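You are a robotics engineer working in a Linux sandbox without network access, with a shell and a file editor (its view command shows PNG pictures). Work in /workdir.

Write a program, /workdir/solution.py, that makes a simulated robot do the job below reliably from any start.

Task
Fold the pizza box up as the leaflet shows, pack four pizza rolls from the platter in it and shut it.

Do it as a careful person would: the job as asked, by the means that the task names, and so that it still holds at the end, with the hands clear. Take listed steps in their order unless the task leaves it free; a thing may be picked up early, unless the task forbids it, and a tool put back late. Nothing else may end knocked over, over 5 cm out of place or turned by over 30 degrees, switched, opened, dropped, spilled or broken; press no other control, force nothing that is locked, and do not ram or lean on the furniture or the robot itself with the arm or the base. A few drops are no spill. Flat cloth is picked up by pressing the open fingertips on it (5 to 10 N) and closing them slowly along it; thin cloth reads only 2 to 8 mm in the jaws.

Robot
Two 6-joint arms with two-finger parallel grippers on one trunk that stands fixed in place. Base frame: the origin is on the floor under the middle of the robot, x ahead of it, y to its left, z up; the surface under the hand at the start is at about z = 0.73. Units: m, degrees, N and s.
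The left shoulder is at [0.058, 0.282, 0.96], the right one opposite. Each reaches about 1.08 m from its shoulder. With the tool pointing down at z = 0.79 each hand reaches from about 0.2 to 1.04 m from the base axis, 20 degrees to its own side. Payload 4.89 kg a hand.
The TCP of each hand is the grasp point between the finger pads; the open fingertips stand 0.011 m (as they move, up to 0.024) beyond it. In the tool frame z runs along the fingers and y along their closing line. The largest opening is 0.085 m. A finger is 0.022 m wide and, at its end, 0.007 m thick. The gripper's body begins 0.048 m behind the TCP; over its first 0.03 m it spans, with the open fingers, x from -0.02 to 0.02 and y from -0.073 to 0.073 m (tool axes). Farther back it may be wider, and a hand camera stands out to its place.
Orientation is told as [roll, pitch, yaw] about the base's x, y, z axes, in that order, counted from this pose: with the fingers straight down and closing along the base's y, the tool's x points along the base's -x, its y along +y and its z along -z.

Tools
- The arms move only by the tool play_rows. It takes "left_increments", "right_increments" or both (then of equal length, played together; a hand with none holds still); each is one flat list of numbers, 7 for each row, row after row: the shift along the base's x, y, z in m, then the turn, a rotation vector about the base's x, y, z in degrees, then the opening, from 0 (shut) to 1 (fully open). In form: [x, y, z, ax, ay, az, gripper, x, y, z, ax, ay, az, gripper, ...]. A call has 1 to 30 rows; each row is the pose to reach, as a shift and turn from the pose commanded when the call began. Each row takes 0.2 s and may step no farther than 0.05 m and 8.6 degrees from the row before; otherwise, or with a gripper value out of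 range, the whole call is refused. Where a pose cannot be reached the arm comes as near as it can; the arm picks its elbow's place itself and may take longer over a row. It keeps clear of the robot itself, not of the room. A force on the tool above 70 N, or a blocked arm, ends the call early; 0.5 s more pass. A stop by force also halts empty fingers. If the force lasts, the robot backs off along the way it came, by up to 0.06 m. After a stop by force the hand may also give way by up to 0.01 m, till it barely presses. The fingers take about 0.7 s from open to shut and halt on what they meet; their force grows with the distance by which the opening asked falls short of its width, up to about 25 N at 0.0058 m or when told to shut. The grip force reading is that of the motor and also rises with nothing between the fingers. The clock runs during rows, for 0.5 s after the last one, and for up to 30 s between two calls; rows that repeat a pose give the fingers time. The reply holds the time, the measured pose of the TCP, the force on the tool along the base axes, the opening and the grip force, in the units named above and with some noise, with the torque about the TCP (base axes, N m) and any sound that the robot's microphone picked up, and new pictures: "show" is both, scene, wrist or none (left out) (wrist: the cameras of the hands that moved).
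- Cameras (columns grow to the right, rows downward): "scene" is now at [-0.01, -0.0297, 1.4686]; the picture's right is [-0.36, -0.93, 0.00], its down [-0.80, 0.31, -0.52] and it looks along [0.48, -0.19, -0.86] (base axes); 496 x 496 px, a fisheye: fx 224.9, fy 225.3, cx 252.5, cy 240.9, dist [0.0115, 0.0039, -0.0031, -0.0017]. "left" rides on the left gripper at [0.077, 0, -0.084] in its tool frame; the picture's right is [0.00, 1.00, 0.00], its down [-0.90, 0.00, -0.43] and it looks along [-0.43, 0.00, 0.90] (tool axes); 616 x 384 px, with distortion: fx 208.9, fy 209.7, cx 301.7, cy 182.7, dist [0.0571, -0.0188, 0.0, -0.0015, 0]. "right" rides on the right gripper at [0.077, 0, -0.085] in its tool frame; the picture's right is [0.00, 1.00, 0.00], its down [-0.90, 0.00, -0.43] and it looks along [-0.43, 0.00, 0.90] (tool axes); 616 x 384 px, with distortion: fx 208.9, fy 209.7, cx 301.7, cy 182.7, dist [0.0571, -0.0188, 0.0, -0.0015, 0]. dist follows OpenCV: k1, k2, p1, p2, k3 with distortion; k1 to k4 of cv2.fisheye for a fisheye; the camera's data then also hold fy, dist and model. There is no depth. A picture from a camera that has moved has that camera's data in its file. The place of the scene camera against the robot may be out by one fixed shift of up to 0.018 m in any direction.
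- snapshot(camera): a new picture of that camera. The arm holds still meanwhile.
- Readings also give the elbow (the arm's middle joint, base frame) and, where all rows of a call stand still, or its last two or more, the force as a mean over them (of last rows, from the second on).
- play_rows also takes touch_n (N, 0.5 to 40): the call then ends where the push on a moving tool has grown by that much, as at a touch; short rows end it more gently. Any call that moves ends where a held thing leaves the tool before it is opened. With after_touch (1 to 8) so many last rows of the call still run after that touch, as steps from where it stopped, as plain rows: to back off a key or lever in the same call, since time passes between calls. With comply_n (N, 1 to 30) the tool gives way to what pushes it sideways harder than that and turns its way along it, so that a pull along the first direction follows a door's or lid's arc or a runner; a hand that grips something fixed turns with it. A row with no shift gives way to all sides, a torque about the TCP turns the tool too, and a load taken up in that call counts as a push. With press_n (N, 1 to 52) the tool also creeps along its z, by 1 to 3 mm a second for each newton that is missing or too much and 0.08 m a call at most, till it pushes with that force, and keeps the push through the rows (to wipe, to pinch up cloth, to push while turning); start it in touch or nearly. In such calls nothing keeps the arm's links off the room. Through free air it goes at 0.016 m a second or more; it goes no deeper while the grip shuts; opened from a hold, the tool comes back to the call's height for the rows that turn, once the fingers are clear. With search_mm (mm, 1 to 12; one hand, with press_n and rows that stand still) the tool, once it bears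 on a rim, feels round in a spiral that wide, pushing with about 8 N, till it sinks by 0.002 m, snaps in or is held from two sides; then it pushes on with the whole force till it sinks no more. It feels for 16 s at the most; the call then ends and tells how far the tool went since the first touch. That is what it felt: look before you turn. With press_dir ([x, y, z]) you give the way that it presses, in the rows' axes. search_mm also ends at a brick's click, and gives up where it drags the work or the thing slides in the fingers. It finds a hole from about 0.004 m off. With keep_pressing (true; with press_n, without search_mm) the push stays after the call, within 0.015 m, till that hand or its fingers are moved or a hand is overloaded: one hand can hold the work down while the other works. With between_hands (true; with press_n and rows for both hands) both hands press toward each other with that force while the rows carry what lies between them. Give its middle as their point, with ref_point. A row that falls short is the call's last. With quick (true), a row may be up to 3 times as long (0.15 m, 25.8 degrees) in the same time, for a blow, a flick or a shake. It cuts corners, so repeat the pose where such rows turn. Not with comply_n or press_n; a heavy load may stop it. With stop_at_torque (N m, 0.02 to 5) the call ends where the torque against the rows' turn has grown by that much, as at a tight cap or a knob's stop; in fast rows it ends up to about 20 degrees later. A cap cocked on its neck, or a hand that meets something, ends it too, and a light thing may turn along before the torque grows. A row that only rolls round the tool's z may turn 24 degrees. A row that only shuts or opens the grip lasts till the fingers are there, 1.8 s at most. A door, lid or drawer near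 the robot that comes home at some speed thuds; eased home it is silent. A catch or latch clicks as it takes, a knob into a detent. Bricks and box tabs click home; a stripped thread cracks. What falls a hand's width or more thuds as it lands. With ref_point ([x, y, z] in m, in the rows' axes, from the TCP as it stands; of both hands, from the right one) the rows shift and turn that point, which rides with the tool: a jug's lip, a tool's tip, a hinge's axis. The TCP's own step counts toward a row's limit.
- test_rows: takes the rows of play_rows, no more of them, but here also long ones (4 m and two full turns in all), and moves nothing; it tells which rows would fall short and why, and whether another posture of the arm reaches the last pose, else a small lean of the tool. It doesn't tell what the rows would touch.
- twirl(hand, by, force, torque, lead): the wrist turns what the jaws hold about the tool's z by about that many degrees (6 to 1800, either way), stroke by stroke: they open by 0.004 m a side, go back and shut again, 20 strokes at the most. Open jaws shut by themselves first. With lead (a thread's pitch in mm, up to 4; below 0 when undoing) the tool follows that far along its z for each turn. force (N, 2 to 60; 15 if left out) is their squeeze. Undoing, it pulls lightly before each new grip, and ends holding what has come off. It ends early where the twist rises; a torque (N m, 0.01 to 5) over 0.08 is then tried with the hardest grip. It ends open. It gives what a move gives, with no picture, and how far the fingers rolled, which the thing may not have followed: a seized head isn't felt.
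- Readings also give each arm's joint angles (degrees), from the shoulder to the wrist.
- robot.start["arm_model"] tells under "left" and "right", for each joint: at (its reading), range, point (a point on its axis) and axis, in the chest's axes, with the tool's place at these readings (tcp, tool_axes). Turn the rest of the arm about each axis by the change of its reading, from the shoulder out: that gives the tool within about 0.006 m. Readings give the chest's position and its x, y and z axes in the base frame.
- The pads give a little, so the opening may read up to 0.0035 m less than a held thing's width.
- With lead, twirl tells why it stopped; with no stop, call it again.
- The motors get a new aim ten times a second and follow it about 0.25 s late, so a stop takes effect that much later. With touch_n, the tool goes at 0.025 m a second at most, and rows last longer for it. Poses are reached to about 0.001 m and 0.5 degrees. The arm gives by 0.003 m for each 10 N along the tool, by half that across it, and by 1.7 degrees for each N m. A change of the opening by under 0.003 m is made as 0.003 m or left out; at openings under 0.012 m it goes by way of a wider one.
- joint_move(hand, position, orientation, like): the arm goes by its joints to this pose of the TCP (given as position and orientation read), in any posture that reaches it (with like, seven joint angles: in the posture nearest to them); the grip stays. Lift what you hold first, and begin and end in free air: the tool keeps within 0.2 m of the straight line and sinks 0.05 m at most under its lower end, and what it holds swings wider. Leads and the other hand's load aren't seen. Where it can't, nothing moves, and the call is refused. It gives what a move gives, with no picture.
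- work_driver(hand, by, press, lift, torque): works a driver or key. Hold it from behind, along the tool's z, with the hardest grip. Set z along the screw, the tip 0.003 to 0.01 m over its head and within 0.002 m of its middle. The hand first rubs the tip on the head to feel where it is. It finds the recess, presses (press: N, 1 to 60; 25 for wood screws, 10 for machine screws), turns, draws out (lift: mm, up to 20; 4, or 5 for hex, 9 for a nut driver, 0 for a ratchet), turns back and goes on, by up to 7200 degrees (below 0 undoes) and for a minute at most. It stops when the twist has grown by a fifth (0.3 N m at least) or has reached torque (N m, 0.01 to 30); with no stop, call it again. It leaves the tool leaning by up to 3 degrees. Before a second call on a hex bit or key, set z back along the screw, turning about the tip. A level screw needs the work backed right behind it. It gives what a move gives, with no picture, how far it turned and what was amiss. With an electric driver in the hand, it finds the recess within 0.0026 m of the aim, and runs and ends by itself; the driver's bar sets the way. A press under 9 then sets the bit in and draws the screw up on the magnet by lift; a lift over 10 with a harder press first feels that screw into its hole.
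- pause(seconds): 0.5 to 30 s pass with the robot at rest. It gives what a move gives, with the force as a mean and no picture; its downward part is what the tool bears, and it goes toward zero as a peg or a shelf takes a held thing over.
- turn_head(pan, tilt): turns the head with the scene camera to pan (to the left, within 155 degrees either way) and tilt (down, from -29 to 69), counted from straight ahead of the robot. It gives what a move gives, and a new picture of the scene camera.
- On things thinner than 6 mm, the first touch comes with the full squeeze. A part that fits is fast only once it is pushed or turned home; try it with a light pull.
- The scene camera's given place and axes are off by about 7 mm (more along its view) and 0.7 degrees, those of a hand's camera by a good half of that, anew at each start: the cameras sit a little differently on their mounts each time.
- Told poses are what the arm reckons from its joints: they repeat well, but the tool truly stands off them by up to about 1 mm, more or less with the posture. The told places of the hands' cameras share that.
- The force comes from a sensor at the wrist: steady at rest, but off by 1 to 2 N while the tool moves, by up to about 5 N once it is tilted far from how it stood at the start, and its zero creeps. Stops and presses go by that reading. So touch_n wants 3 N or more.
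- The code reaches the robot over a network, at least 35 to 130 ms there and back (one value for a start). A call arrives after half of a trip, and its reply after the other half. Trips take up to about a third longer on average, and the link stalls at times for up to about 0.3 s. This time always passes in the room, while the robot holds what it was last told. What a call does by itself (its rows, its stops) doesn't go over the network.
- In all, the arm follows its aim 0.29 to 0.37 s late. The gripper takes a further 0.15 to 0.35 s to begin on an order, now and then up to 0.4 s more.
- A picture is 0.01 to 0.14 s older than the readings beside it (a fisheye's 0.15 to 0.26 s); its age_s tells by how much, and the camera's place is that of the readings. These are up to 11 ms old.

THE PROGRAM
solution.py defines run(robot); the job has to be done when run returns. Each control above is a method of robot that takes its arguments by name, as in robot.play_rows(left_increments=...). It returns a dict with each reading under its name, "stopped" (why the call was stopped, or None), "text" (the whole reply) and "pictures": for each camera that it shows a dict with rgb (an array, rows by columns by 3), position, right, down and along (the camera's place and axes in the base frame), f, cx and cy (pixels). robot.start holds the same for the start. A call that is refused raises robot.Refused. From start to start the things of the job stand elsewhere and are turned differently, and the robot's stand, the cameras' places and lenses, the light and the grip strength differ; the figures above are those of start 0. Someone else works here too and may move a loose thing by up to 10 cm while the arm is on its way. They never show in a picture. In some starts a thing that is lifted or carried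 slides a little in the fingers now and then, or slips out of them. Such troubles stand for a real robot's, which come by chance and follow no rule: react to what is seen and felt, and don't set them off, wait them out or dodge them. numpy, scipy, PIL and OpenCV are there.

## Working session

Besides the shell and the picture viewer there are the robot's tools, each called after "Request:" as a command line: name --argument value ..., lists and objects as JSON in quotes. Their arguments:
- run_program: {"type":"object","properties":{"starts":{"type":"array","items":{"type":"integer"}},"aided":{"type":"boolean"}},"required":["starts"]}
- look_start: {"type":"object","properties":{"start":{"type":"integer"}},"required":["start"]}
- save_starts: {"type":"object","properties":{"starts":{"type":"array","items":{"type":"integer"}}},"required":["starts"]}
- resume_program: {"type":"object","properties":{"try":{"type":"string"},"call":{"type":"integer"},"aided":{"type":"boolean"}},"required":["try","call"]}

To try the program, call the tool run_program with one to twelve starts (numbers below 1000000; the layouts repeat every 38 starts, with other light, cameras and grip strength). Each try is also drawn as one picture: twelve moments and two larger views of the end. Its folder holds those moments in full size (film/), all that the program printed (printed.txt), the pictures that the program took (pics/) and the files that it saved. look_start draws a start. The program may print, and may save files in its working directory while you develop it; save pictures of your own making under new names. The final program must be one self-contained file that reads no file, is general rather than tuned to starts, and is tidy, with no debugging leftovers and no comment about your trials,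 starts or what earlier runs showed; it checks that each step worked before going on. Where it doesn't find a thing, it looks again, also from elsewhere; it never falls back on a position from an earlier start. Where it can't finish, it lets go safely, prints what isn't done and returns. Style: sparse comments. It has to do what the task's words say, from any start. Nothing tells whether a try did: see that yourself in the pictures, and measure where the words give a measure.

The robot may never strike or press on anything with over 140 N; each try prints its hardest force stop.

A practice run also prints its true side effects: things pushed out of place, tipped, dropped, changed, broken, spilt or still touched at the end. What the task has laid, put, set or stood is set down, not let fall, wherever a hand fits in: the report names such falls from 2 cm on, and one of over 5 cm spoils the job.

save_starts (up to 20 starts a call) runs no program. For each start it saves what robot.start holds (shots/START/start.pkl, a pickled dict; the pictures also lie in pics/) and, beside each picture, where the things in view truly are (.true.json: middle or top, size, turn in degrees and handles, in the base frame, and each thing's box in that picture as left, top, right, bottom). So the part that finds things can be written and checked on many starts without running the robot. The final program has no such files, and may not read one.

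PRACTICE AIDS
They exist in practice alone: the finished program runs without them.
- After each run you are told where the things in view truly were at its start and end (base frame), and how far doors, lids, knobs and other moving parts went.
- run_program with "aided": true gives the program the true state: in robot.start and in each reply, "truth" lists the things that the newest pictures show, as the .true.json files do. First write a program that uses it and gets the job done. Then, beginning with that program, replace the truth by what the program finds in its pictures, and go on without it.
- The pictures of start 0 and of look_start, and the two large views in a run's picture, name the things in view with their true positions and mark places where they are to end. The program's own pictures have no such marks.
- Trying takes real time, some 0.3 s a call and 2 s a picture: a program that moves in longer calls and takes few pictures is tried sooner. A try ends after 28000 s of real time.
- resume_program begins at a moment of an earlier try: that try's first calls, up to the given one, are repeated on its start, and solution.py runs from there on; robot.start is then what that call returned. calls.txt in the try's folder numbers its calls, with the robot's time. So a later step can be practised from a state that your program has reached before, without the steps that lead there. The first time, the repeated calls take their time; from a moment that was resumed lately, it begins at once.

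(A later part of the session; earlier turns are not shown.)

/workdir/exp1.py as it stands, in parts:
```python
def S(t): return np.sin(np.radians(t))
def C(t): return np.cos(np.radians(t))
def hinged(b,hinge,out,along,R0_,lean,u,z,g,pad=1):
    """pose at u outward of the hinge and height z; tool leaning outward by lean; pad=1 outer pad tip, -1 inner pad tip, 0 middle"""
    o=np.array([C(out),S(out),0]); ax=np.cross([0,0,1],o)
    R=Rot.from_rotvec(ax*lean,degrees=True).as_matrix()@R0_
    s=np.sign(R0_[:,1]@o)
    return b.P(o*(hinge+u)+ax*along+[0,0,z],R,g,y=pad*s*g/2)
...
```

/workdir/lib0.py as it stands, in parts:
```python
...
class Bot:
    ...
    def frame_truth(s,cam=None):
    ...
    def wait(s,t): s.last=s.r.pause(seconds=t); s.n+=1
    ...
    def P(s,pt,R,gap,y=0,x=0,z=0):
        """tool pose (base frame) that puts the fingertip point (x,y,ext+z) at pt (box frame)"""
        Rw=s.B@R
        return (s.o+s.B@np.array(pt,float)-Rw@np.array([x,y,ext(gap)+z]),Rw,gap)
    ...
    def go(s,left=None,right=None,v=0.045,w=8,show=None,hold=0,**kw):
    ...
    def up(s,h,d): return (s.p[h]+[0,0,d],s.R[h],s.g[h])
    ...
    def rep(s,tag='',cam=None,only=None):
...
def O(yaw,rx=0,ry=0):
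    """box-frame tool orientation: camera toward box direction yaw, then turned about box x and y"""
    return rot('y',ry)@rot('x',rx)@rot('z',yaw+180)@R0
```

```bash
cd /workdir && ls && cat lib0.py && cat exp1.py
```

```text
cam.py
exp1.py
lib0.py
pics
runs
sheet.py
shots
solution.py
start0
tmp
import numpy as np, cv2
from scipy.spatial.transform import Rotation as Rot, Slerp
np.set_printoptions(precision=4,suppress=True,linewidth=200)
R0=np.diag([-1.,1.,-1.])
def rpy(o): return Rot.from_euler('xyz',o,degrees=True).as_matrix()@R0
def rot(axis,deg): return Rot.from_euler(axis,deg,degrees=True).as_matrix()
def torpy(R): return Rot.from_matrix(R@R0).as_euler('xyz',degrees=True)
def ext(gap): return np.sqrt(0.0567**2-(0.037-(0.085-gap)/2)**2)-0.0325
L,Rr='left','right'
SH={'back wall':'BW','left back ear':'LBE','right back ear':'RBE','left front ear':'LFE','right front ear':'RFE','lid':'LID','left lid wing':'LW','right lid wing':'RW','left side':'LS','right side':'RS','lid flap':'FL','inner wall':'IW','wall top':'WT','front wall':'FW'}
class Bot:
    def __init__(s,robot):
        s.r=robot; s.last=robot.start; s.p={}; s.R={}; s.g={}; s.n=0
        for h in (L,Rr):
            s.sync(h); s.g[h]=min(0.085,s.last[h+'_finger_gap'])
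        s.B=np.eye(3); s.o=np.zeros(3); s.truth=s.last.get('truth')
    def frame(s,x,y,yaw):
        s.B=rot('z',yaw); s.o=np.array([x,y,0.73])
    def frame_truth(s,cam=None):
        if cam: s.rep('look',cam=cam)
        elif s.last.get('pictures') and s.last.get('truth'): s.truth=s.last['truth']
        T={x['name']:x for x in s.truth}; b=T['pizza box']; yaw=b['yaw']
        K={'back wall':(0,.0915),'front wall':(0,-.0915),'left side':(-.0865,0),'right side':(.0865,0)}
        A=[(0,0)];Bq=[b['centre'][:2]]
        for k,v in K.items():
            if 'pizza box '+k in T: A.append(v); Bq.append(T['pizza box '+k]['pivot'][:2])
        A=np.array(A,float);Bq=np.array(Bq)
        if len(A)>2:
            a=(A-A.mean(0))@[1,1j]; c=(Bq-Bq.mean(0))@[1,1j]; y2=np.degrees(np.angle((c*a.conj()).sum()))
            yaw+=np.clip((y2-yaw+180)%360-180,-.5,.5)
        o=(Bq-A@rot('z',yaw)[:2,:2].T).mean(0); s.frame(o[0],o[1],yaw)
    def wait(s,t): s.last=s.r.pause(seconds=t); s.n+=1
    def sync(s,h):
        s.p[h]=np.array(s.last[h+'_position'],float); s.R[h]=rpy(s.last[h+'_orientation'])
    def P(s,pt,R,gap,y=0,x=0,z=0):
        """tool pose (base frame) that puts the fingertip point (x,y,ext+z) at pt (box frame)"""
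        Rw=s.B@R
        return (s.o+s.B@np.array(pt,float)-Rw@np.array([x,y,ext(gap)+z]),Rw,gap)
    def rows(s,h,poses,v,w):
        out=[]; p,R=s.p[h],s.R[h]
        for q,Q,g in poses:
            rv=Rot.from_matrix(Q@R.T).as_rotvec(degrees=True)
            n=int(max(1,np.ceil(np.linalg.norm(q-p)/v-1e-6),np.ceil(np.linalg.norm(rv)/w-1e-6)))
            for i in range(1,n+1): out.append((p+(q-p)*i/n,Rot.from_rotvec(rv*i/n,degrees=True).as_matrix()@R,g))
            p,R=q,Q
        return out
    def go(s,left=None,right=None,v=0.045,w=8,show=None,hold=0,**kw):
        T={h:s.rows(h,[x] if isinstance(x,tuple) else x,v,w) for h,x in ((L,left),(Rr,right)) if x is not None}
        n=max(len(t) for t in T.values())+hold
        for t in T.values(): t+=[t[-1]]*(n-len(t))
        j=0
        while j<n:
            a={}
            for h,t in T.items():
                a[h+'_increments']=[float(x) for p,R,g in t[j:j+30] for x in (*(p-s.p[h]),*Rot.from_matrix(R@s.R[h].T).as_rotvec(degrees=True),min(1,g/0.085))]
            if show and j+30>=n: a['show']=show
            s.last=s.r.play_rows(**a,**kw); s.n+=1
            for h,t in T.items(): s.p[h],s.R[h],s.g[h]=t[j:j+30][-1]
            st=s.last['stopped']
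            for l in s.last['text'].split('\n'):
                if 'out of reach' in l or 'short by' in l:
                    print('  ',l[:200]); s.sync(l.split()[0] if l.split()[0] in T else list(T)[0])
            if st:
                for h in T: s.sync(h)
                if 'held thing' in st:
                    k=j+int(st.split('row ')[1].split()[0])
                    if k<n:
                        T={h:s.rows(h,t[k:],v,w) for h,t in T.items()}; n=max(len(t) for t in T.values()); j=0
                        for t in T.values(): t+=[t[-1]]*(n-len(t))
                        continue
                print('  STOP',st[:90]); break
            j+=30
        for l in s.last['text'].split('\n'):
            if 'sound' in l or 'heard' in l or 'click' in l: print('  ',l)
        return s.last
    def up(s,h,d): return (s.p[h]+[0,0,d],s.R[h],s.g[h])
    def grip(s,h,g): return (s.p[h],s.R[h],g)
    def tip(s,h):
        R=rpy(s.last[h+'_orientation']); return s.B.T@(np.array(s.last[h+'_position'])+R[:,2]*ext(s.last[h+'_finger_gap'])-s.o)
    def F(s,h): return s.B.T@np.array(s.last[h+'_wrist_force'])
    def rep(s,tag='',cam=None,only=None):
        t=None
        if cam:
            t=s.truth=s.r.snapshot(camera=cam).get('truth'); s.n+=1
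        elif s.last.get('pictures'): t=s.truth=s.last.get('truth')
        a=''
        for x in t or []:
            n=x['name'][10:]
            if n in SH and abs(x['now'])>=1 and (not only or SH[n] in only): a+=' %s=%.0f'%(SH[n],x['now'])
            if x['name']=='pizza box':
                d=s.B.T@(np.array(x['centre'])-s.o)*1000
                a=' box(%.0f %.0f %.0f yaw%.0f tilt%s)'%(d[0],d[1],d[2],(x['yaw']-np.degrees(np.arctan2(s.B[1,0],s.B[0,0]))+180)%360-180,x.get('tilt'))+a
        f=lambda v:'('+' '.join('%.1f'%x for x in v)+')'
        print('#%d %s t%.0f L%s F%s g%.1f R%s F%s g%.1f%s'%(s.n,tag,s.last['t'],f(s.tip(L)*1000),f(s.F(L)),s.last['left_finger_gap']*1000,f(s.tip(Rr)*1000),f(s.F(Rr)),s.last['right_finger_gap']*1000,a))
def O(yaw,rx=0,ry=0):
    """box-frame tool orientation: camera toward box direction yaw, then turned about box x and y"""
    return rot('y',ry)@rot('x',rx)@rot('z',yaw+180)@R0
def S(t): return np.sin(np.radians(t))
def C(t): return np.cos(np.radians(t))
def hinged(b,hinge,out,along,R0_,lean,u,z,g,pad=1):
    """pose at u outward of the hinge and height z; tool leaning outward by lean; pad=1 outer pad tip, -1 inner pad tip, 0 middle"""
    o=np.array([C(out),S(out),0]); ax=np.cross([0,0,1],o)
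    R=Rot.from_rotvec(ax*lean,degrees=True).as_matrix()@R0_
    s=np.sign(R0_[:,1]@o)
    return b.P(o*(hinge+u)+ax*along+[0,0,z],R,g,y=pad*s*g/2)
def hold(b,h,pt,R,g=0.05,d=0.008):
    b.go(**{h:[b.P([pt[0],pt[1],0.10],R,g),b.P([pt[0],pt[1],0.015],R,g)]+[b.P([pt[0],pt[1],z],R,g) for z in np.linspace(0.011,-d,5)]})
def away(b,h,y):
    b.go(**{h:[b.up(h,0.11),(b.p[h]+[0,0,0.13]+b.B@[0,y,0],b.R[h],b.g[h])]})
def lift(b,h,hinge,out,along,R,Ln,top=50,push=0.007,g=0.05,k=0.5):
    f=lambda lean,u,z:hinged(b,hinge,out,along,R,lean,u,z,g)
    r=Ln-push
    b.go(**{h:[f(4,Ln+0.007,0.11),f(4,Ln+0.007,0.008),f(4,Ln+0.007,0.004),f(4,Ln+0.007,0.0002),f(4,Ln+0.007,0.0002)]+[f(4,u,0.0002) for u in np.linspace(Ln+0.005,r,6)]},hold=1); b.rep('in')
    b.go(**{h:[f(4+t*k,r*C(t),0.0002+(r+0.002)*S(t)) for t in range(5,top+1,5)]},hold=2,show='wrist'); b.rep('lifted')
def side(b,h,out,al,R,T):
    lift(b,h,0.0865,out,al,R,0.051)
    f=lambda lean,u,z:hinged(b,0.0865,out,al,R,lean,u,z,0.05)
    on=lambda t,lean,rho=0.036:f(lean,rho*C(t)+0.0015*S(t),0.0015+rho*S(t)-0.0015*C(t))
    b.go(**{h:[f(29,0.06,0.036),f(30,0.056,0.006)]+[on(t,max(5,min(35,90-t))) for t in np.linspace(20,T,14)]},v=0.015,hold=2,show='wrist'); b.rep('over')
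    b.wait(4)
    b.go(**{h:[on(t,5) for t in np.linspace(T,80,5)]+[f(5,0.02,0.04),f(5,0.02,0.11)]},v=0.03,show='wrist'); b.rep('rest')
def ear(b,h,sx,sy,R,E):
    s=np.sign(R[0,1])*sx
    def f(u,v,z,g):
        # inner finger's pad at u inward of the side's hinge, its box-ward edge at v from the ear's hinge toward the middle
        return b.P([sx*(0.0865-u),sy*(0.088-v+0.011),z],R,g,y=-s*g/2)
    rho=0.04; z=0.022; g=0.07
    path=[f(-0.03,-0.03,0.11,g),f(-0.03,-0.03,z,g)]
    for e in range(0,91,15): path.append(f(rho*S(e)-0.004-0.011*C(e),-rho*C(e)-0.0015*S(e),z,g))
    for e in (105,120,130): path.append(f(rho*S(e),-rho*C(e)-0.0015,z,g))
    b.go(**{h:path},hold=1,show='wrist'); b.rep('ear130')
    v=0.036; u=v*np.tan(np.radians(180-E))+0.0015/C(180-E)
    b.go(**{h:[f(u+0.004,v-0.003,z,0.05),f(u,v,z,u+0.0025)]},hold=4,show='wrist'); b.rep('squeezed')
    b.wait(3)
    b.go(**{h:[f(u+0.003,v-0.003,z,0.06)]*3+[f(0.04,0.008,z,g),f(0.043,-0.012,z,g),f(0.043,-0.012,0.11,g)]},show='wrist'); b.rep('rest')
def front_up(b,h,R):
    lift(b,h,0.0915,-90,0,R,0.108,top=40,push=0.005)
    f=lambda lean,u,z:hinged(b,0.0915,-90,0,R,lean,u,z,0.05)
    b.go(**{h:[f(24,0.12,0.06),f(24,0.12,0.02)]},v=0.02,hold=1,show='wrist'); b.rep('released')
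```

```bash
cd /workdir && cat cam.py sheet.py && tail -40 solution.py && ls runs && cat runs/017_start25/printed.txt | tail -40 && cat runs/017_start25/calls.txt
```

```text
import numpy as np, cv2, pickle, json
def project(p, P):
    P=np.atleast_2d(P)-np.array(p['position'])
    X=np.stack([P@np.array(p['right']),P@np.array(p['down']),P@np.array(p['along'])],-1)
    d=np.array(p['dist'])
    if p['model']=='fisheye':
        r=np.hypot(X[...,0],X[...,1])+1e-12; th=np.arctan2(r,X[...,2])
        t=th*(1+d[0]*th**2+d[1]*th**4+d[2]*th**6+d[3]*th**8)
        x=X[...,0]*t/r; y=X[...,1]*t/r
    else:
        z=np.maximum(X[...,2],1e-6); a=X[...,0]/z; b=X[...,1]/z; r2=np.minimum(a*a+b*b,4.0)
        k=1+d[0]*r2+d[1]*r2**2+d[4]*r2**3
        x=a*k+2*d[2]*a*b+d[3]*(r2+2*a*a); y=b*k+d[2]*(r2+2*b*b)+2*d[3]*a*b
    return np.stack([p['cx']+p['f']*x,p['cy']+p['fy']*y],-1)
def ortho(p,c,yaw,w,h,res,z=0.733):
    a=np.radians(yaw); u=np.array([np.cos(a),np.sin(a),0]); v=np.array([-np.sin(a),np.cos(a),0])
    X,Y=np.meshgrid((np.arange(int(w/res))-int(w/res)/2)*res,-(np.arange(int(h/res))-int(h/res)/2)*res)
    P=np.array([c[0],c[1],z])+X[...,None]*u+Y[...,None]*v
    q=project(p,P).astype(np.float32)
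    return cv2.remap(p['rgb'],q[...,0],q[...,1],cv2.INTER_CUBIC)
def start(s): return pickle.load(open(f'/workdir/shots/{s}/start.pkl','rb'))
def truth(s):
    seen={}
    for c in ['scene','left','right']:
        for t in json.load(open(f'/workdir/shots/{s}/pics/000_{c}.true.json'))['things']:
            seen[t['name'] if t['name']!='pizza roll' else 'roll%s'%t['centre']]=t
    return seen
def load(path):
    from PIL import Image
    p=json.load(open(path.replace('.png','.json'))); p['rgb']=np.array(Image.open(path).convert('RGB')); return p
import sys,glob
from PIL import Image, ImageDraw
# sheet.py run pattern [cols] [scale] [from] [to] [crop]
run=sorted(glob.glob('runs/*'))[-1] if sys.argv[1]=='last' else glob.glob('runs/%s*'%sys.argv[1])[0]
f=sorted(sum([glob.glob(run+'/pics/*%s.png'%p) for p in sys.argv[2].split(',')],[]))
f=[x for x in f if '/000_' not in x]
cols=int(sys.argv[3]) if len(sys.argv)>3 else 3; sc=float(sys.argv[4]) if len(sys.argv)>4 else 1
if len(sys.argv)>6: f=f[int(sys.argv[5]):(None if sys.argv[6]=='e' else int(sys.argv[6]))]
ims=[]
for x in f:
    m=Image.open(x).convert('RGB')
    if 'scene' not in x: m=m.rotate(180)
    if len(sys.argv)>7: m=m.crop(tuple(map(int,sys.argv[7].split(','))))
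    m=m.resize((int(m.width*sc),int(m.height*sc)),Image.LANCZOS); ImageDraw.Draw(m).text((3,3),x.split('/')[-1],fill=(255,255,0)); ims.append(m)
w=max(m.width for m in ims); h=max(m.height for m in ims)
W=Image.new('RGB',(w*cols,h*((len(ims)+cols-1)//cols)))
for i,m in enumerate(ims): W.paste(m,(w*(i%cols),h*(i//cols)))
W.save('tmp/a.png'); print(run,len(ims),W.size)
    r=Ln-push
    b.go(**{h:[f(4,Ln+0.007,0.11),f(4,Ln+0.007,0.008),f(4,Ln+0.007,0.004),f(4,Ln+0.007,0.0002),f(4,Ln+0.007,0.0002)]+[f(4,u,0.0002) for u in np.linspace(Ln+0.005,r,6)]},hold=1); b.rep('in')
    b.go(**{h:[f(4+t*k,r*C(t),0.0002+(r+0.002)*S(t)) for t in range(5,top+1,5)]},hold=2,show='wrist'); b.rep('lifted')
def side(b,h,out,al,R,T):
    lift(b,h,0.0865,out,al,R,0.051)
    f=lambda lean,u,z:hinged(b,0.0865,out,al,R,lean,u,z,0.05)
    on=lambda t,lean,rho=0.036:f(lean,rho*C(t)+0.0015*S(t),0.0015+rho*S(t)-0.0015*C(t))
    b.go(**{h:[f(29,0.06,0.036),f(30,0.056,0.006)]+[on(t,max(5,min(35,90-t))) for t in np.linspace(20,T,14)]},v=0.015,hold=2,show='wrist'); b.rep('over')
    b.wait(4)
    b.go(**{h:[on(t,5) for t in np.linspace(T,80,5)]+[f(5,0.02,0.04),f(5,0.02,0.11)]},v=0.03,show='wrist'); b.rep('rest')
def ear(b,h,sx,sy,R,E):
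    s=np.sign(R[0,1])*sx
    def f(u,v,z,g):
        # inner finger's pad at u inward of the side's hinge, its box-ward edge at v from the ear's hinge toward the middle
        return b.P([sx*(0.0865-u),sy*(0.088-v+0.011),z],R,g,y=-s*g/2)
    rho=0.04; z=0.022; g=0.07
    path=[f(-0.03,-0.03,0.11,g),f(-0.03,-0.03,z,g)]
    for e in range(0,91,15): path.append(f(rho*S(e)-0.004-0.011*C(e),-rho*C(e)-0.0015*S(e),z,g))
    for e in (105,120,130): path.append(f(rho*S(e),-rho*C(e)-0.0015,z,g))
    b.go(**{h:path},hold=1,show='wrist'); b.rep('ear130')
    v=0.036; u=v*np.tan(np.radians(180-E))+0.0015/C(180-E)
    b.go(**{h:[f(u+0.004,v-0.003,z,0.05),f(u,v,z,u+0.0025)]},hold=4,show='wrist'); b.rep('squeezed')
    b.wait(3)
    b.go(**{h:[f(u+0.003,v-0.003,z,0.06)]*3+[f(0.04,0.008,z,g),f(0.043,-0.012,z,g),f(0.043,-0.012,0.11,g)]},show='wrist'); b.rep('rest')
def front_up(b,h,R):
    lift(b,h,0.0915,-90,0,R,0.108,top=40,push=0.005)
    f=lambda lean,u,z:hinged(b,0.0915,-90,0,R,lean,u,z,0.05)
    b.go(**{h:[f(24,0.12,0.06),f(24,0.12,0.02)]},v=0.02,hold=1,show='wrist'); b.rep('released')
def run(robot):
    b=Bot(robot); b.frame_truth('scene')
    b.go(right=b.P([0.05,0.2,0.14],O(90),0.07))
    b.go(left=b.up(L,0.009),hold=2); b.rep('eased')
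    b.go(left=(b.p[L]+b.B@[0.05,0,0],b.R[L],0.05),v=0.008,hold=1,show='wrist'); b.rep('dragged')
    away(b,L,-0.1); b.frame_truth('left')
    hold(b,Rr,[0,0.035],O(90,rx=-20))
    ear(b,L,-1,-1,O(-90,rx=5),150)
    ear(b,L,1,-1,O(-90,rx=5),150)
    b.frame_truth()
    b.go(left=b.P([0,-0.16,0.12],O(0),0.05))
    front_up(b,L,O(0))
003_start1
004_start1
005_start1
006_start25
007_start25
008_start25
009_start25
010_start25
011_start25
012_start25
013_start25
014_start25
015_start25
016_start25
017_start25
#1 look t77 L(666.2 -106.7 736.5) F(-4.1 1.7 30.2) g52.4 R(516.4 -178.1 839.4) F(0.1 0.3 0.0) g70.4 box(646 -137 731 yaw143 tilt0) RBE=87 RS=79 LS=79 LBE=88
#3 eased t80 L(2.7 -36.2 6.8) F(2.9 0.4 13.5) g50.8 R(50.2 199.3 140.4) F(-0.2 -0.6 0.3) g70.0
#4 dragged t82 L(50.9 -36.3 6.5) F(-4.1 0.1 10.5) g51.2 R(50.1 199.4 140.3) F(0.2 -0.3 0.2) g70.0 box(35 0 1 yaw2 tilt0) RS=79 LS=79 RBE=87 LBE=88
#7 look t86 L(53.1 -135.4 145.4) F(-0.4 -0.0 -0.3) g50.0 R(49.9 199.2 140.1) F(0.0 -0.5 0.3) g70.0 box(36 1 2 yaw2 tilt0) RBE=87 LBE=88
#9 ear130 t94 L(-90.1 -74.8 23.0) F(0.3 -0.1 0.5) g70.0 R(-1.0 34.4 6.3) F(3.0 2.9 35.2) g53.2 box(-0 0 1 yaw-0 tilt0) LFE=126 LBE=88 LS=82 RBE=87 RS=79
#10 squeezed t96 L(-76.2 -63.8 22.5) F(-1.3 -1.4 0.2) g25.2 R(-1.0 34.4 6.3) F(2.8 2.3 34.7) g53.2 box(-0 0 1 yaw-0 tilt0) LFE=148 LS=90 LBE=88 RBE=87 RS=79
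#12 rest t102 L(-78.0 -111.8 111.0) F(0.1 0.3 -0.7) g70.8 R(-1.0 34.3 6.3) F(2.3 2.4 34.5) g53.2 box(-0 0 1 yaw-0 tilt0) LBE=88 RBE=87 LFE=86 LS=78 RS=79
#13 ear130 t106 L(91.3 -74.9 23.1) F(-0.9 -0.3 0.4) g70.8 R(-1.0 34.3 6.3) F(2.7 2.4 34.6) g53.2 box(-0 0 1 yaw-0 tilt0) RFE=130 RS=85 RBE=87 LBE=88 LS=78 LFE=86
#14 squeezed t108 L(77.4 -63.4 22.1) F(0.6 -0.5 -0.8) g25.6 R(-1.1 34.2 6.3) F(2.4 2.5 34.4) g53.2 box(-0 0 1 yaw-0 tilt0) RFE=150 RS=86 RBE=87 LBE=88 LS=78 LFE=86
#16 rest t114 L(79.1 -110.9 110.6) F(-0.1 0.2 -0.5) g70.4 R(-1.1 34.1 6.3) F(2.2 2.1 34.2) g53.2 box(-0 0 1 yaw-0 tilt0) LBE=88 RBE=87 RFE=86 LS=78 RS=79 LFE=86
#18 in t121 L(0.6 -172.3 2.9) F(1.7 -7.2 -0.6) g51.2 R(-1.2 34.2 6.3) F(2.3 2.8 34.4) g53.2
#19 lifted t124 L(0.2 -147.5 78.5) F(-0.6 0.3 -0.6) g50.4 R(-1.2 34.2 6.3) F(2.6 2.8 34.3) g53.2 box(-0 0 1 yaw-0 tilt0) LBE=88 RBE=87 LS=78 RS=79 RFE=86 LFE=86
#20 released t126 L(0.7 -189.0 31.0) F(-0.1 -0.2 0.2) g50.4 R(-1.2 34.2 6.3) F(2.5 2.6 34.6) g53.2 box(-0 0 1 yaw-0 tilt0) LBE=88 RBE=87 LS=78 RS=79 RFE=86 LFE=86
1 4.5 s play_rows
2 11.1 s play_rows
3 14.3 s play_rows
4 19.8 s play_rows
5 24.5 s pause
6 27.9 s play_rows
7 29.2 s play_rows
8 32.0 s play_rows
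9 36.0 s play_rows
10 39.1 s play_rows
11 44.7 s play_rows
12 49.3 s pause
13 52.8 s play_rows
14 56.7 s play_rows
15 58.7 s play_rows
16 62.3 s pause
17 64.5 s play_rows
18 69.1 s play_rows
19 71.0 s play_rows
20 74.7 s pause
21 76.8 s play_rows
22 77.0 s snapshot
23 78.3 s play_rows
24 79.7 s play_rows
25 82.0 s play_rows
26 83.2 s play_rows
27 85.6 s play_rows
28 85.7 s snapshot
29 88.7 s play_rows
30 93.9 s play_rows
31 95.8 s play_rows
32 99.5 s pause
33 101.7 s play_rows
34 106.2 s play_rows
35 108.2 s play_rows
36 111.8 s pause
37 114.0 s play_rows
38 117.2 s play_rows
39 120.7 s play_rows
40 123.5 s play_rows
41 125.5 s play_rows
```

```bash
cd /workdir && ls runs/017_start25 runs/017_start25/pics | head -80; ls pics; python3 -c "
from PIL import Image
m=Image.open('start0/pics/000_scene.png'); print(m.size)"
```

```text
runs/017_start25:
calls.txt
film
film.png
pics
printed.txt
solution.py

runs/017_start25/pics:
031_right.json
031_right.png
033_scene.json
033_scene.png
036_left.json
036_left.png
040_left.json
040_left.png
043_left.json
043_left.png
045_left.json
045_left.png
048_left.json
048_left.png
049_left.json
049_left.png
051_left.json
051_left.png
054_left.json
054_left.png
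058_left.json
058_left.png
059_left.json
059_left.png
(496, 496)
```

View /workdir/start0/pics/000_scene.png

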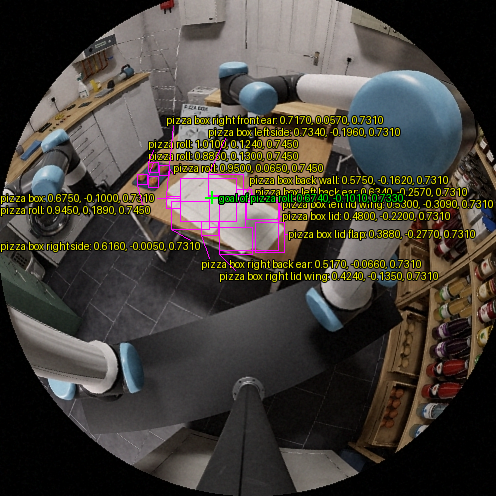

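```bash
cd /workdir && python3 sheet.py 017 left 2 1 -4 e
```

```text
runs/017_start25 4 (1232, 768)
```

View /workdir/tmp/a.png

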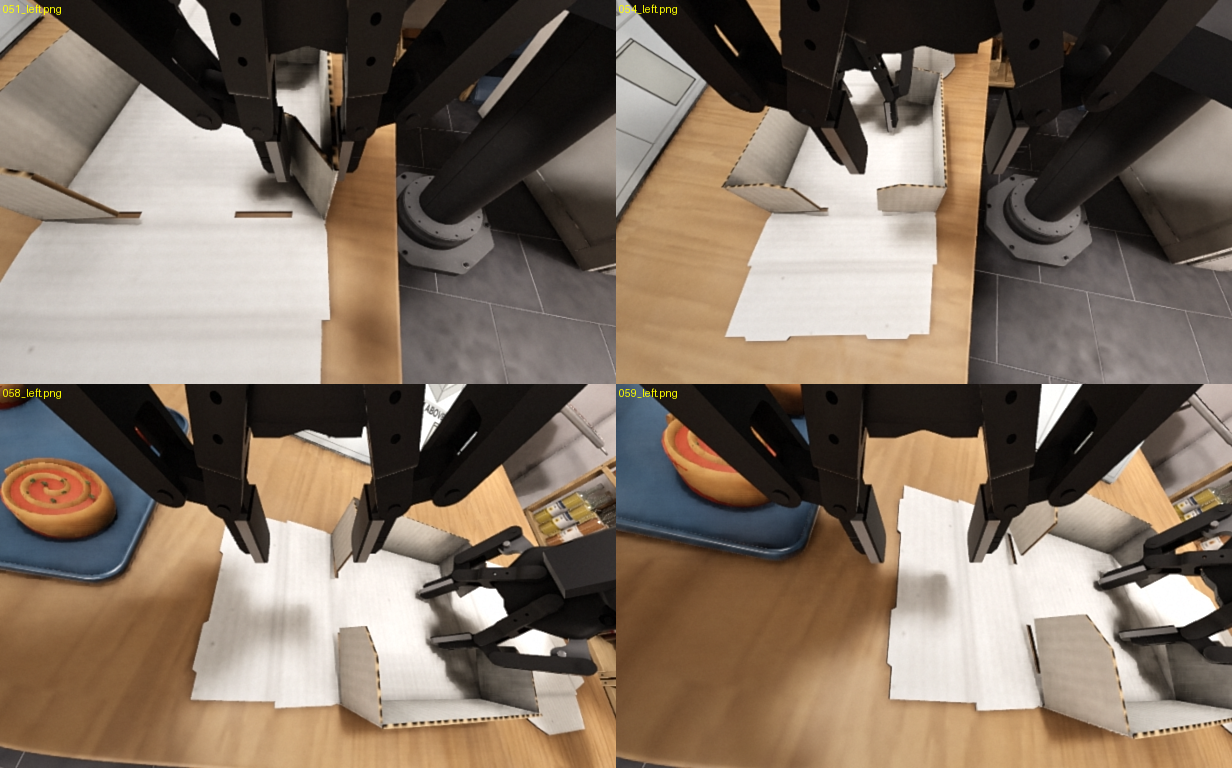

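View /workdir/runs/017_start25/film.png

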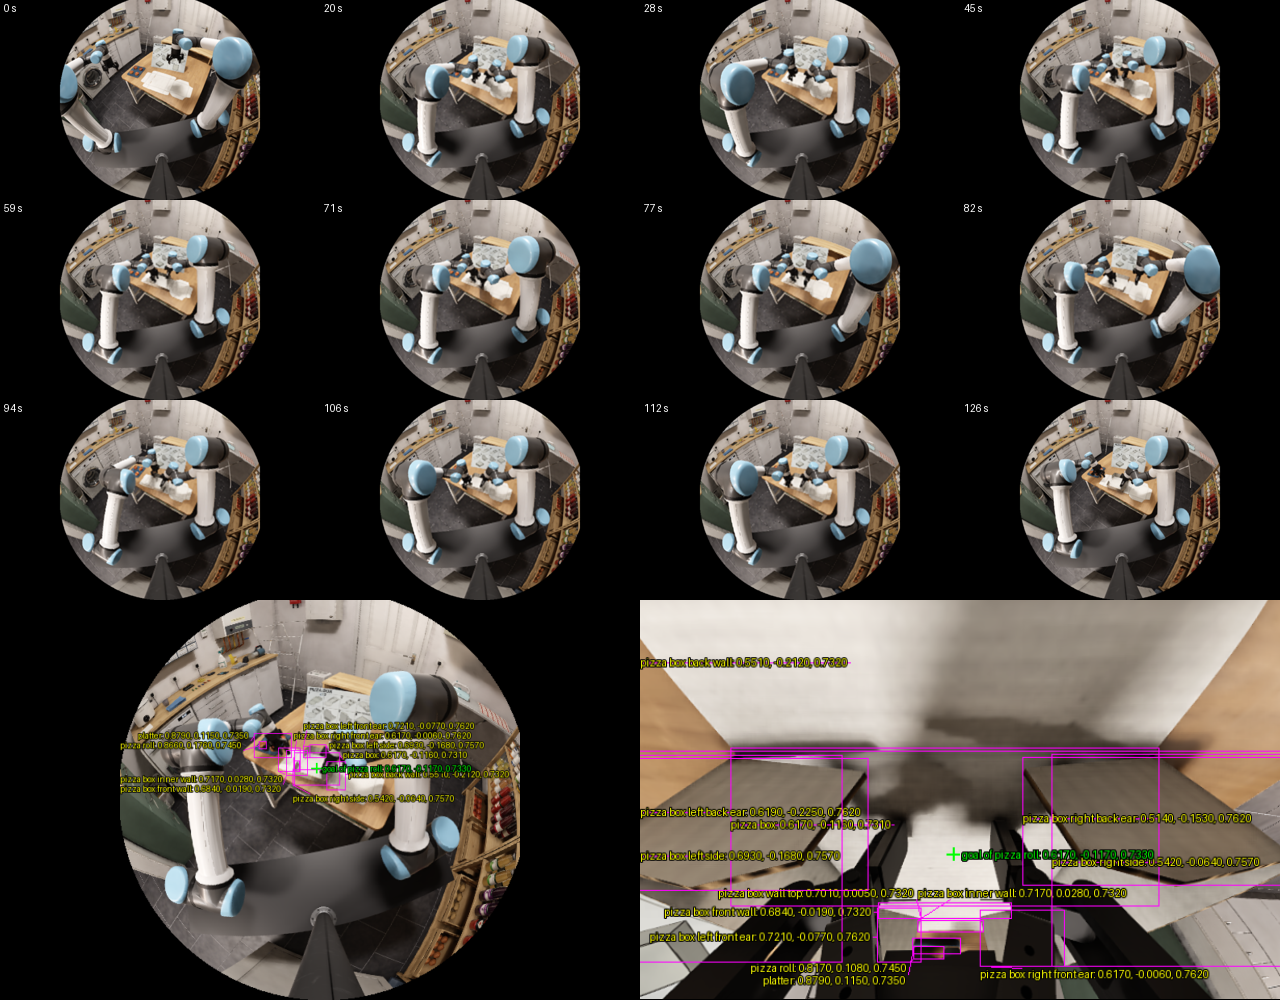

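```bash
cd /workdir && cat lib0.py exp1.py > solution.py && cat >> solution.py <<'E'
def run(robot):
    b=Bot(robot); b.frame_truth('left')
    h=L; R=O(0); g=0.05
    H=0.1445; Ln=0.055
    f=lambda lean,u,z:hinged(b,H,-90,0,R,lean,u,z,g)
    b.go(left=b.P([0,-0.16,0.12],O(0),0.05))
    r=Ln-0.007
    b.go(**{h:[f(4,Ln+0.007,0.11),f(4,Ln+0.007,0.008),f(4,Ln+0.007,0.004),f(4,Ln+0.007,0.0002),f(4,Ln+0.007,0.0002)]+[f(4,u,0.0002) for u in np.linspace(Ln+0.005,r,6)]},hold=1); b.rep('in')
    K=('FW','WT','IW')
    for t0,t1 in ((0,15),(15,30),(30,45),(45,60)):
        b.go(**{h:[f(4+t*0.25,r*C(t),0.0002+(r+0.002)*S(t)) for t in range(t0+5,t1+1,5)]},hold=2,show='wrist'); b.rep('lifted%d'%t1,only=K)
    b.go(**{h:[f(20,0.06,0.05),f(20,0.06,0.008)]},v=0.02,hold=1,show='wrist'); b.rep('released',only=K)
    on=lambda t,lean,rho=0.036:f(lean,rho*C(t)+0.0015*S(t),0.0015+rho*S(t)-0.0015*C(t))
    for t0,t1 in ((20,70),(70,100),(100,130),(130,160)):
        b.go(**{h:[on(t,max(15,min(35,90-t))) for t in np.linspace(t0,t1,5)]},v=0.015,hold=2,show='wrist'); b.rep('over%d'%t1,only=K)
E
```

```text
(no output)
```

Request:
resume_program --try "017_start25" --call 37 --aided true

```text
start 25: the program ran to its end; ended at 139 s after 12 calls; force stops 0; side effects: pizza box is still touched; pizza box inner is still touched; picture: runs/018_start25/film.png
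truly, at the start (base frame, m): pizza box middle [0.645, -0.137, 0.731], turned 144.0 degrees; pizza roll middle [0.817, 0.108, 0.745], turned 124.0 degrees; pizza box inside top [0.644, -0.138, 0.733], turned 144.0 degrees; pizza roll middle [0.866, 0.176, 0.745], turned 54.0 degrees; pizza roll middle [0.941, 0.122, 0.745], turned -166.0 degrees; pizza roll middle [0.892, 0.054, 0.745], turned -96.0 degrees; pizza box back wall middle [0.576, -0.231, 0.731], turned to -0.0 degrees (shut 90.0, open 0.0); pizza box left back ear middle [0.667, -0.297, 0.731], turned to 0.0 degrees (shut 90.0, open 0.0); pizza box lid middle [0.51, -0.322, 0.731], turned to 0.0 degrees (shut 90.0, open 0.0); pizza box left lid wing middle [0.59, -0.385, 0.731], turned to 0.0 degrees (shut 90.0, open 0.0); pizza box left side middle [0.736, -0.203, 0.731], turned to 0.0 degrees (shut 90.0, open 0.0); pizza box right back ear middle [0.486, -0.165, 0.731], turned to 0.0 degrees (shut 90.0, open 0.0); pizza box right lid wing middle [0.426, -0.264, 0.731], turned to 0.0 degrees (shut 90.0, open 0.0); pizza box right side middle [0.555, -0.07, 0.731], turned to 0.0 degrees (shut 90.0, open 0.0); pizza box lid flap middle [0.446, -0.408, 0.731], turned to 0.0 degrees (shut 90.0, open 0.0); pizza box leaflet middle [0.91, -0.307, 0.863], turned -118.0 degrees
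truly, at the end (base frame, m): pizza box middle [0.617, -0.116, 0.731], turned 145.0 degrees; pizza roll middle [0.817, 0.108, 0.745], turned 124.0 degrees; pizza box inside top [0.616, -0.117, 0.733], turned 145.0 degrees; pizza roll middle [0.866, 0.176, 0.745], turned 54.0 degrees; pizza roll middle [0.892, 0.054, 0.745], turned -96.0 degrees; pizza box inner wall middle [0.682, -0.023, 0.745], turned to 13.6 degrees (shut 90.0, open 0.0); pizza box front wall middle [0.684, -0.02, 0.731], turned to -0.0 degrees (shut 90.0, open 0.0); pizza box wall top middle [0.697, -0.001, 0.734], turned to 145.1 degrees (shut 90.0, open 0.0); pizza box right front ear middle [0.615, -0.009, 0.762], turned to 93.5 degrees (shut 90.0, open 0.0); pizza box left front ear middle [0.718, -0.081, 0.762], turned to 93.5 degrees (shut 90.0, open 0.0); pizza box back wall middle [0.551, -0.212, 0.731], turned to 0.0 degrees (shut 90.0, open 0.0); pizza box left back ear middle [0.619, -0.226, 0.762], turned to 87.5 degrees (shut 90.0, open 0.0); pizza box right back ear middle [0.514, -0.154, 0.762], turned to 86.8 degrees (shut 90.0, open 0.0); pizza box left side middle [0.693, -0.168, 0.757], turned to 78.2 degrees (shut 90.0, open 0.0); pizza box right side middle [0.542, -0.064, 0.757], turned to 79.2 degrees (shut 90.0, open 0.0); pizza box lid middle [0.487, -0.304, 0.731], turned to -0.0 degrees (shut 90.0, open 0.0)
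truly, parts that move: pizza box back wall turns from 90 (shut) to 0 (open) degrees: -0 at the start, -0 to -0 on the way, 0 at the end; pizza box left back ear turns from 90 (shut) to 0 (open) degrees: 0 at the start, 0 to 87.7 on the way, 87.5 at the end; pizza box lid turns from 90 (shut) to 0 (open) degrees: 0 at the start, 0 to 0 on the way, -0 at the end; pizza box left lid wing turns from 90 (shut) to 0 (open) degrees: 0 at the start, 0 to 0 on the way, 0 at the end; pizza box left side turns from 90 (shut) to 0 (open) degrees: 0 at the start, 0 to 89.5 on the way, 78.2 at the end; pizza box right back ear turns from 90 (shut) to 0 (open) degrees: 0 at the start, 0 to 87 on the way, 86.8 at the end; pizza box right lid wing turns from 90 (shut) to 0 (open) degrees: 0 at the start, 0 to 0 on the way, 0 at the end; pizza box right side turns from 90 (shut) to 0 (open) degrees: 0 at the start, 0 to 86.2 on the way, 79.2 at the end
#1 look t114 L(614.8 20.6 840.7) F(0.0 -0.2 -0.5) g70.4 R(598.3 -144.3 736.3) F(-3.0 -0.5 34.2) g53.2 box(617 -116 731 yaw145 tilt0) LBE=88 RBE=87 RFE=86 LS=78 RS=79 LFE=86
#3 in t121 L(-0.1 -171.8 2.6) F(0.3 -10.9 0.8) g52.0 R(-0.9 34.3 6.3) F(3.0 2.6 34.5) g53.2
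#4 lifted15 t123 L(-0.5 -170.3 17.4) F(1.4 -10.4 0.6) g52.0 R(-1.0 34.5 6.3) F(2.8 3.0 34.7) g53.2 box(-0 0 1 yaw-0 tilt0) IW=5 WT=6 FW=2
#5 lifted30 t124 L(-0.6 -165.9 32.4) F(-0.8 -10.9 2.3) g52.0 R(-0.9 34.6 6.3) F(2.6 4.0 34.7) g53.2 box(-0 0 1 yaw-0 tilt0) IW=12 WT=12 FW=3
#6 lifted45 t126 L(-0.3 -157.9 44.4) F(1.3 -9.0 3.3) g51.6 R(-1.0 34.7 6.3) F(2.5 3.7 34.3) g53.2 box(-0 0 1 yaw-0 tilt0) IW=17 WT=26
#7 lifted60 t128 L(-0.4 -148.8 54.9) F(1.4 -8.9 6.0) g51.6 R(-1.0 34.7 6.3) F(2.3 4.0 34.5) g53.2 box(-0 0 1 yaw-0 tilt0) IW=19 WT=39
#8 released t130 L(0.0 -180.6 16.9) F(-0.4 -0.1 -0.3) g50.4 R(-1.0 34.6 6.3) F(2.8 3.5 34.7) g53.2 box(-0 0 1 yaw-0 tilt0) IW=5 WT=15
#9 over70 t132 L(-0.1 -135.1 44.8) F(-0.7 -2.7 0.1) g50.8 R(-1.0 34.6 6.3) F(2.5 3.1 34.9) g53.2 box(-0 0 1 yaw-0 tilt0) IW=15 WT=36 FW=12
#10 over100 t135 L(-0.3 -116.6 45.2) F(0.1 -4.4 1.4) g51.2 R(-1.0 34.6 6.3) F(2.5 2.9 34.6) g53.2 box(-0 0 1 yaw-0 tilt0) IW=17 WT=69 FW=10
#11 over130 t137 L(-0.4 -99.6 37.6) F(-0.5 -3.4 1.1) g50.8 R(-1.0 34.6 6.3) F(2.6 3.3 34.0) g53.2 box(-0 0 1 yaw-0 tilt0) IW=14 FW=8 WT=110
#12 over160 t139 L(-0.3 -87.6 23.1) F(-0.7 -3.9 2.4) g50.8 R(-1.0 34.6 6.3) F(2.3 3.5 34.4) g53.2 box(-0 0 1 yaw-0 tilt0) IW=14 WT=145
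```

```bash
cd /workdir && tail -3 runs/018_start25/calls.txt && cat lib0.py exp1.py > solution.py && cat >> solution.py <<'E'
def run(robot):
    b=Bot(robot); b.frame_truth('left')
    h=L; R=O(0); g=0.05
    K=('FW','WT','IW','LFE','RFE','LS','RS')
    H=0.1445
    f=lambda lean,u,z,g=0.05,pad=1:hinged(b,H,-90,0,R,lean,u,z,g,pad)
    on=lambda t,lean,rho=0.036:f(lean,rho*C(t)+0.0015*S(t),0.0015+rho*S(t)-0.0015*C(t))
    b.wait(2)
    b.go(**{h:[on(t,max(0,15*(t-90)/70)) for t in np.linspace(160,70,8)]},v=0.015,hold=2,show='wrist'); b.rep('back',only=K)
    b.go(**{h:[f(0,0,0.035,0.03,0),f(0,0,0.035,0.0,0)]},v=0.015,hold=5,show='wrist'); b.rep('pinched',only=K)
    q=lambda a,lean,g=0.0:hinged(b,0.0915,-90,0,R,lean,0.053*C(a)+0.0335*S(lean),0.0015+0.053*S(a)+0.0335*C(lean),g,0)
    b.go(**{h:[q(a,-a/3) for a in np.linspace(5,45,9)]},v=0.015,hold=2,show='wrist'); b.rep('45',only=K)
    b.go(**{h:[q(a,-15) for a in np.linspace(50,90,9)]},v=0.015,hold=2,show='wrist'); b.rep('90',only=K)
    b.wait(2)
    b.go(**{h:[q(a,-15) for a in np.linspace(85,60,4)]+[q(60,-15,0.085)]*4},v=0.015,hold=2,show='wrist'); b.rep('rel',only=K)
    b.go(**{h:[b.up(h,0.05)]},v=0.015,hold=2,show='wrist'); b.rep('up',only=K)
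E
```

```text
47 134.7 s play_rows
48 136.8 s play_rows
49 139.0 s play_rows
```

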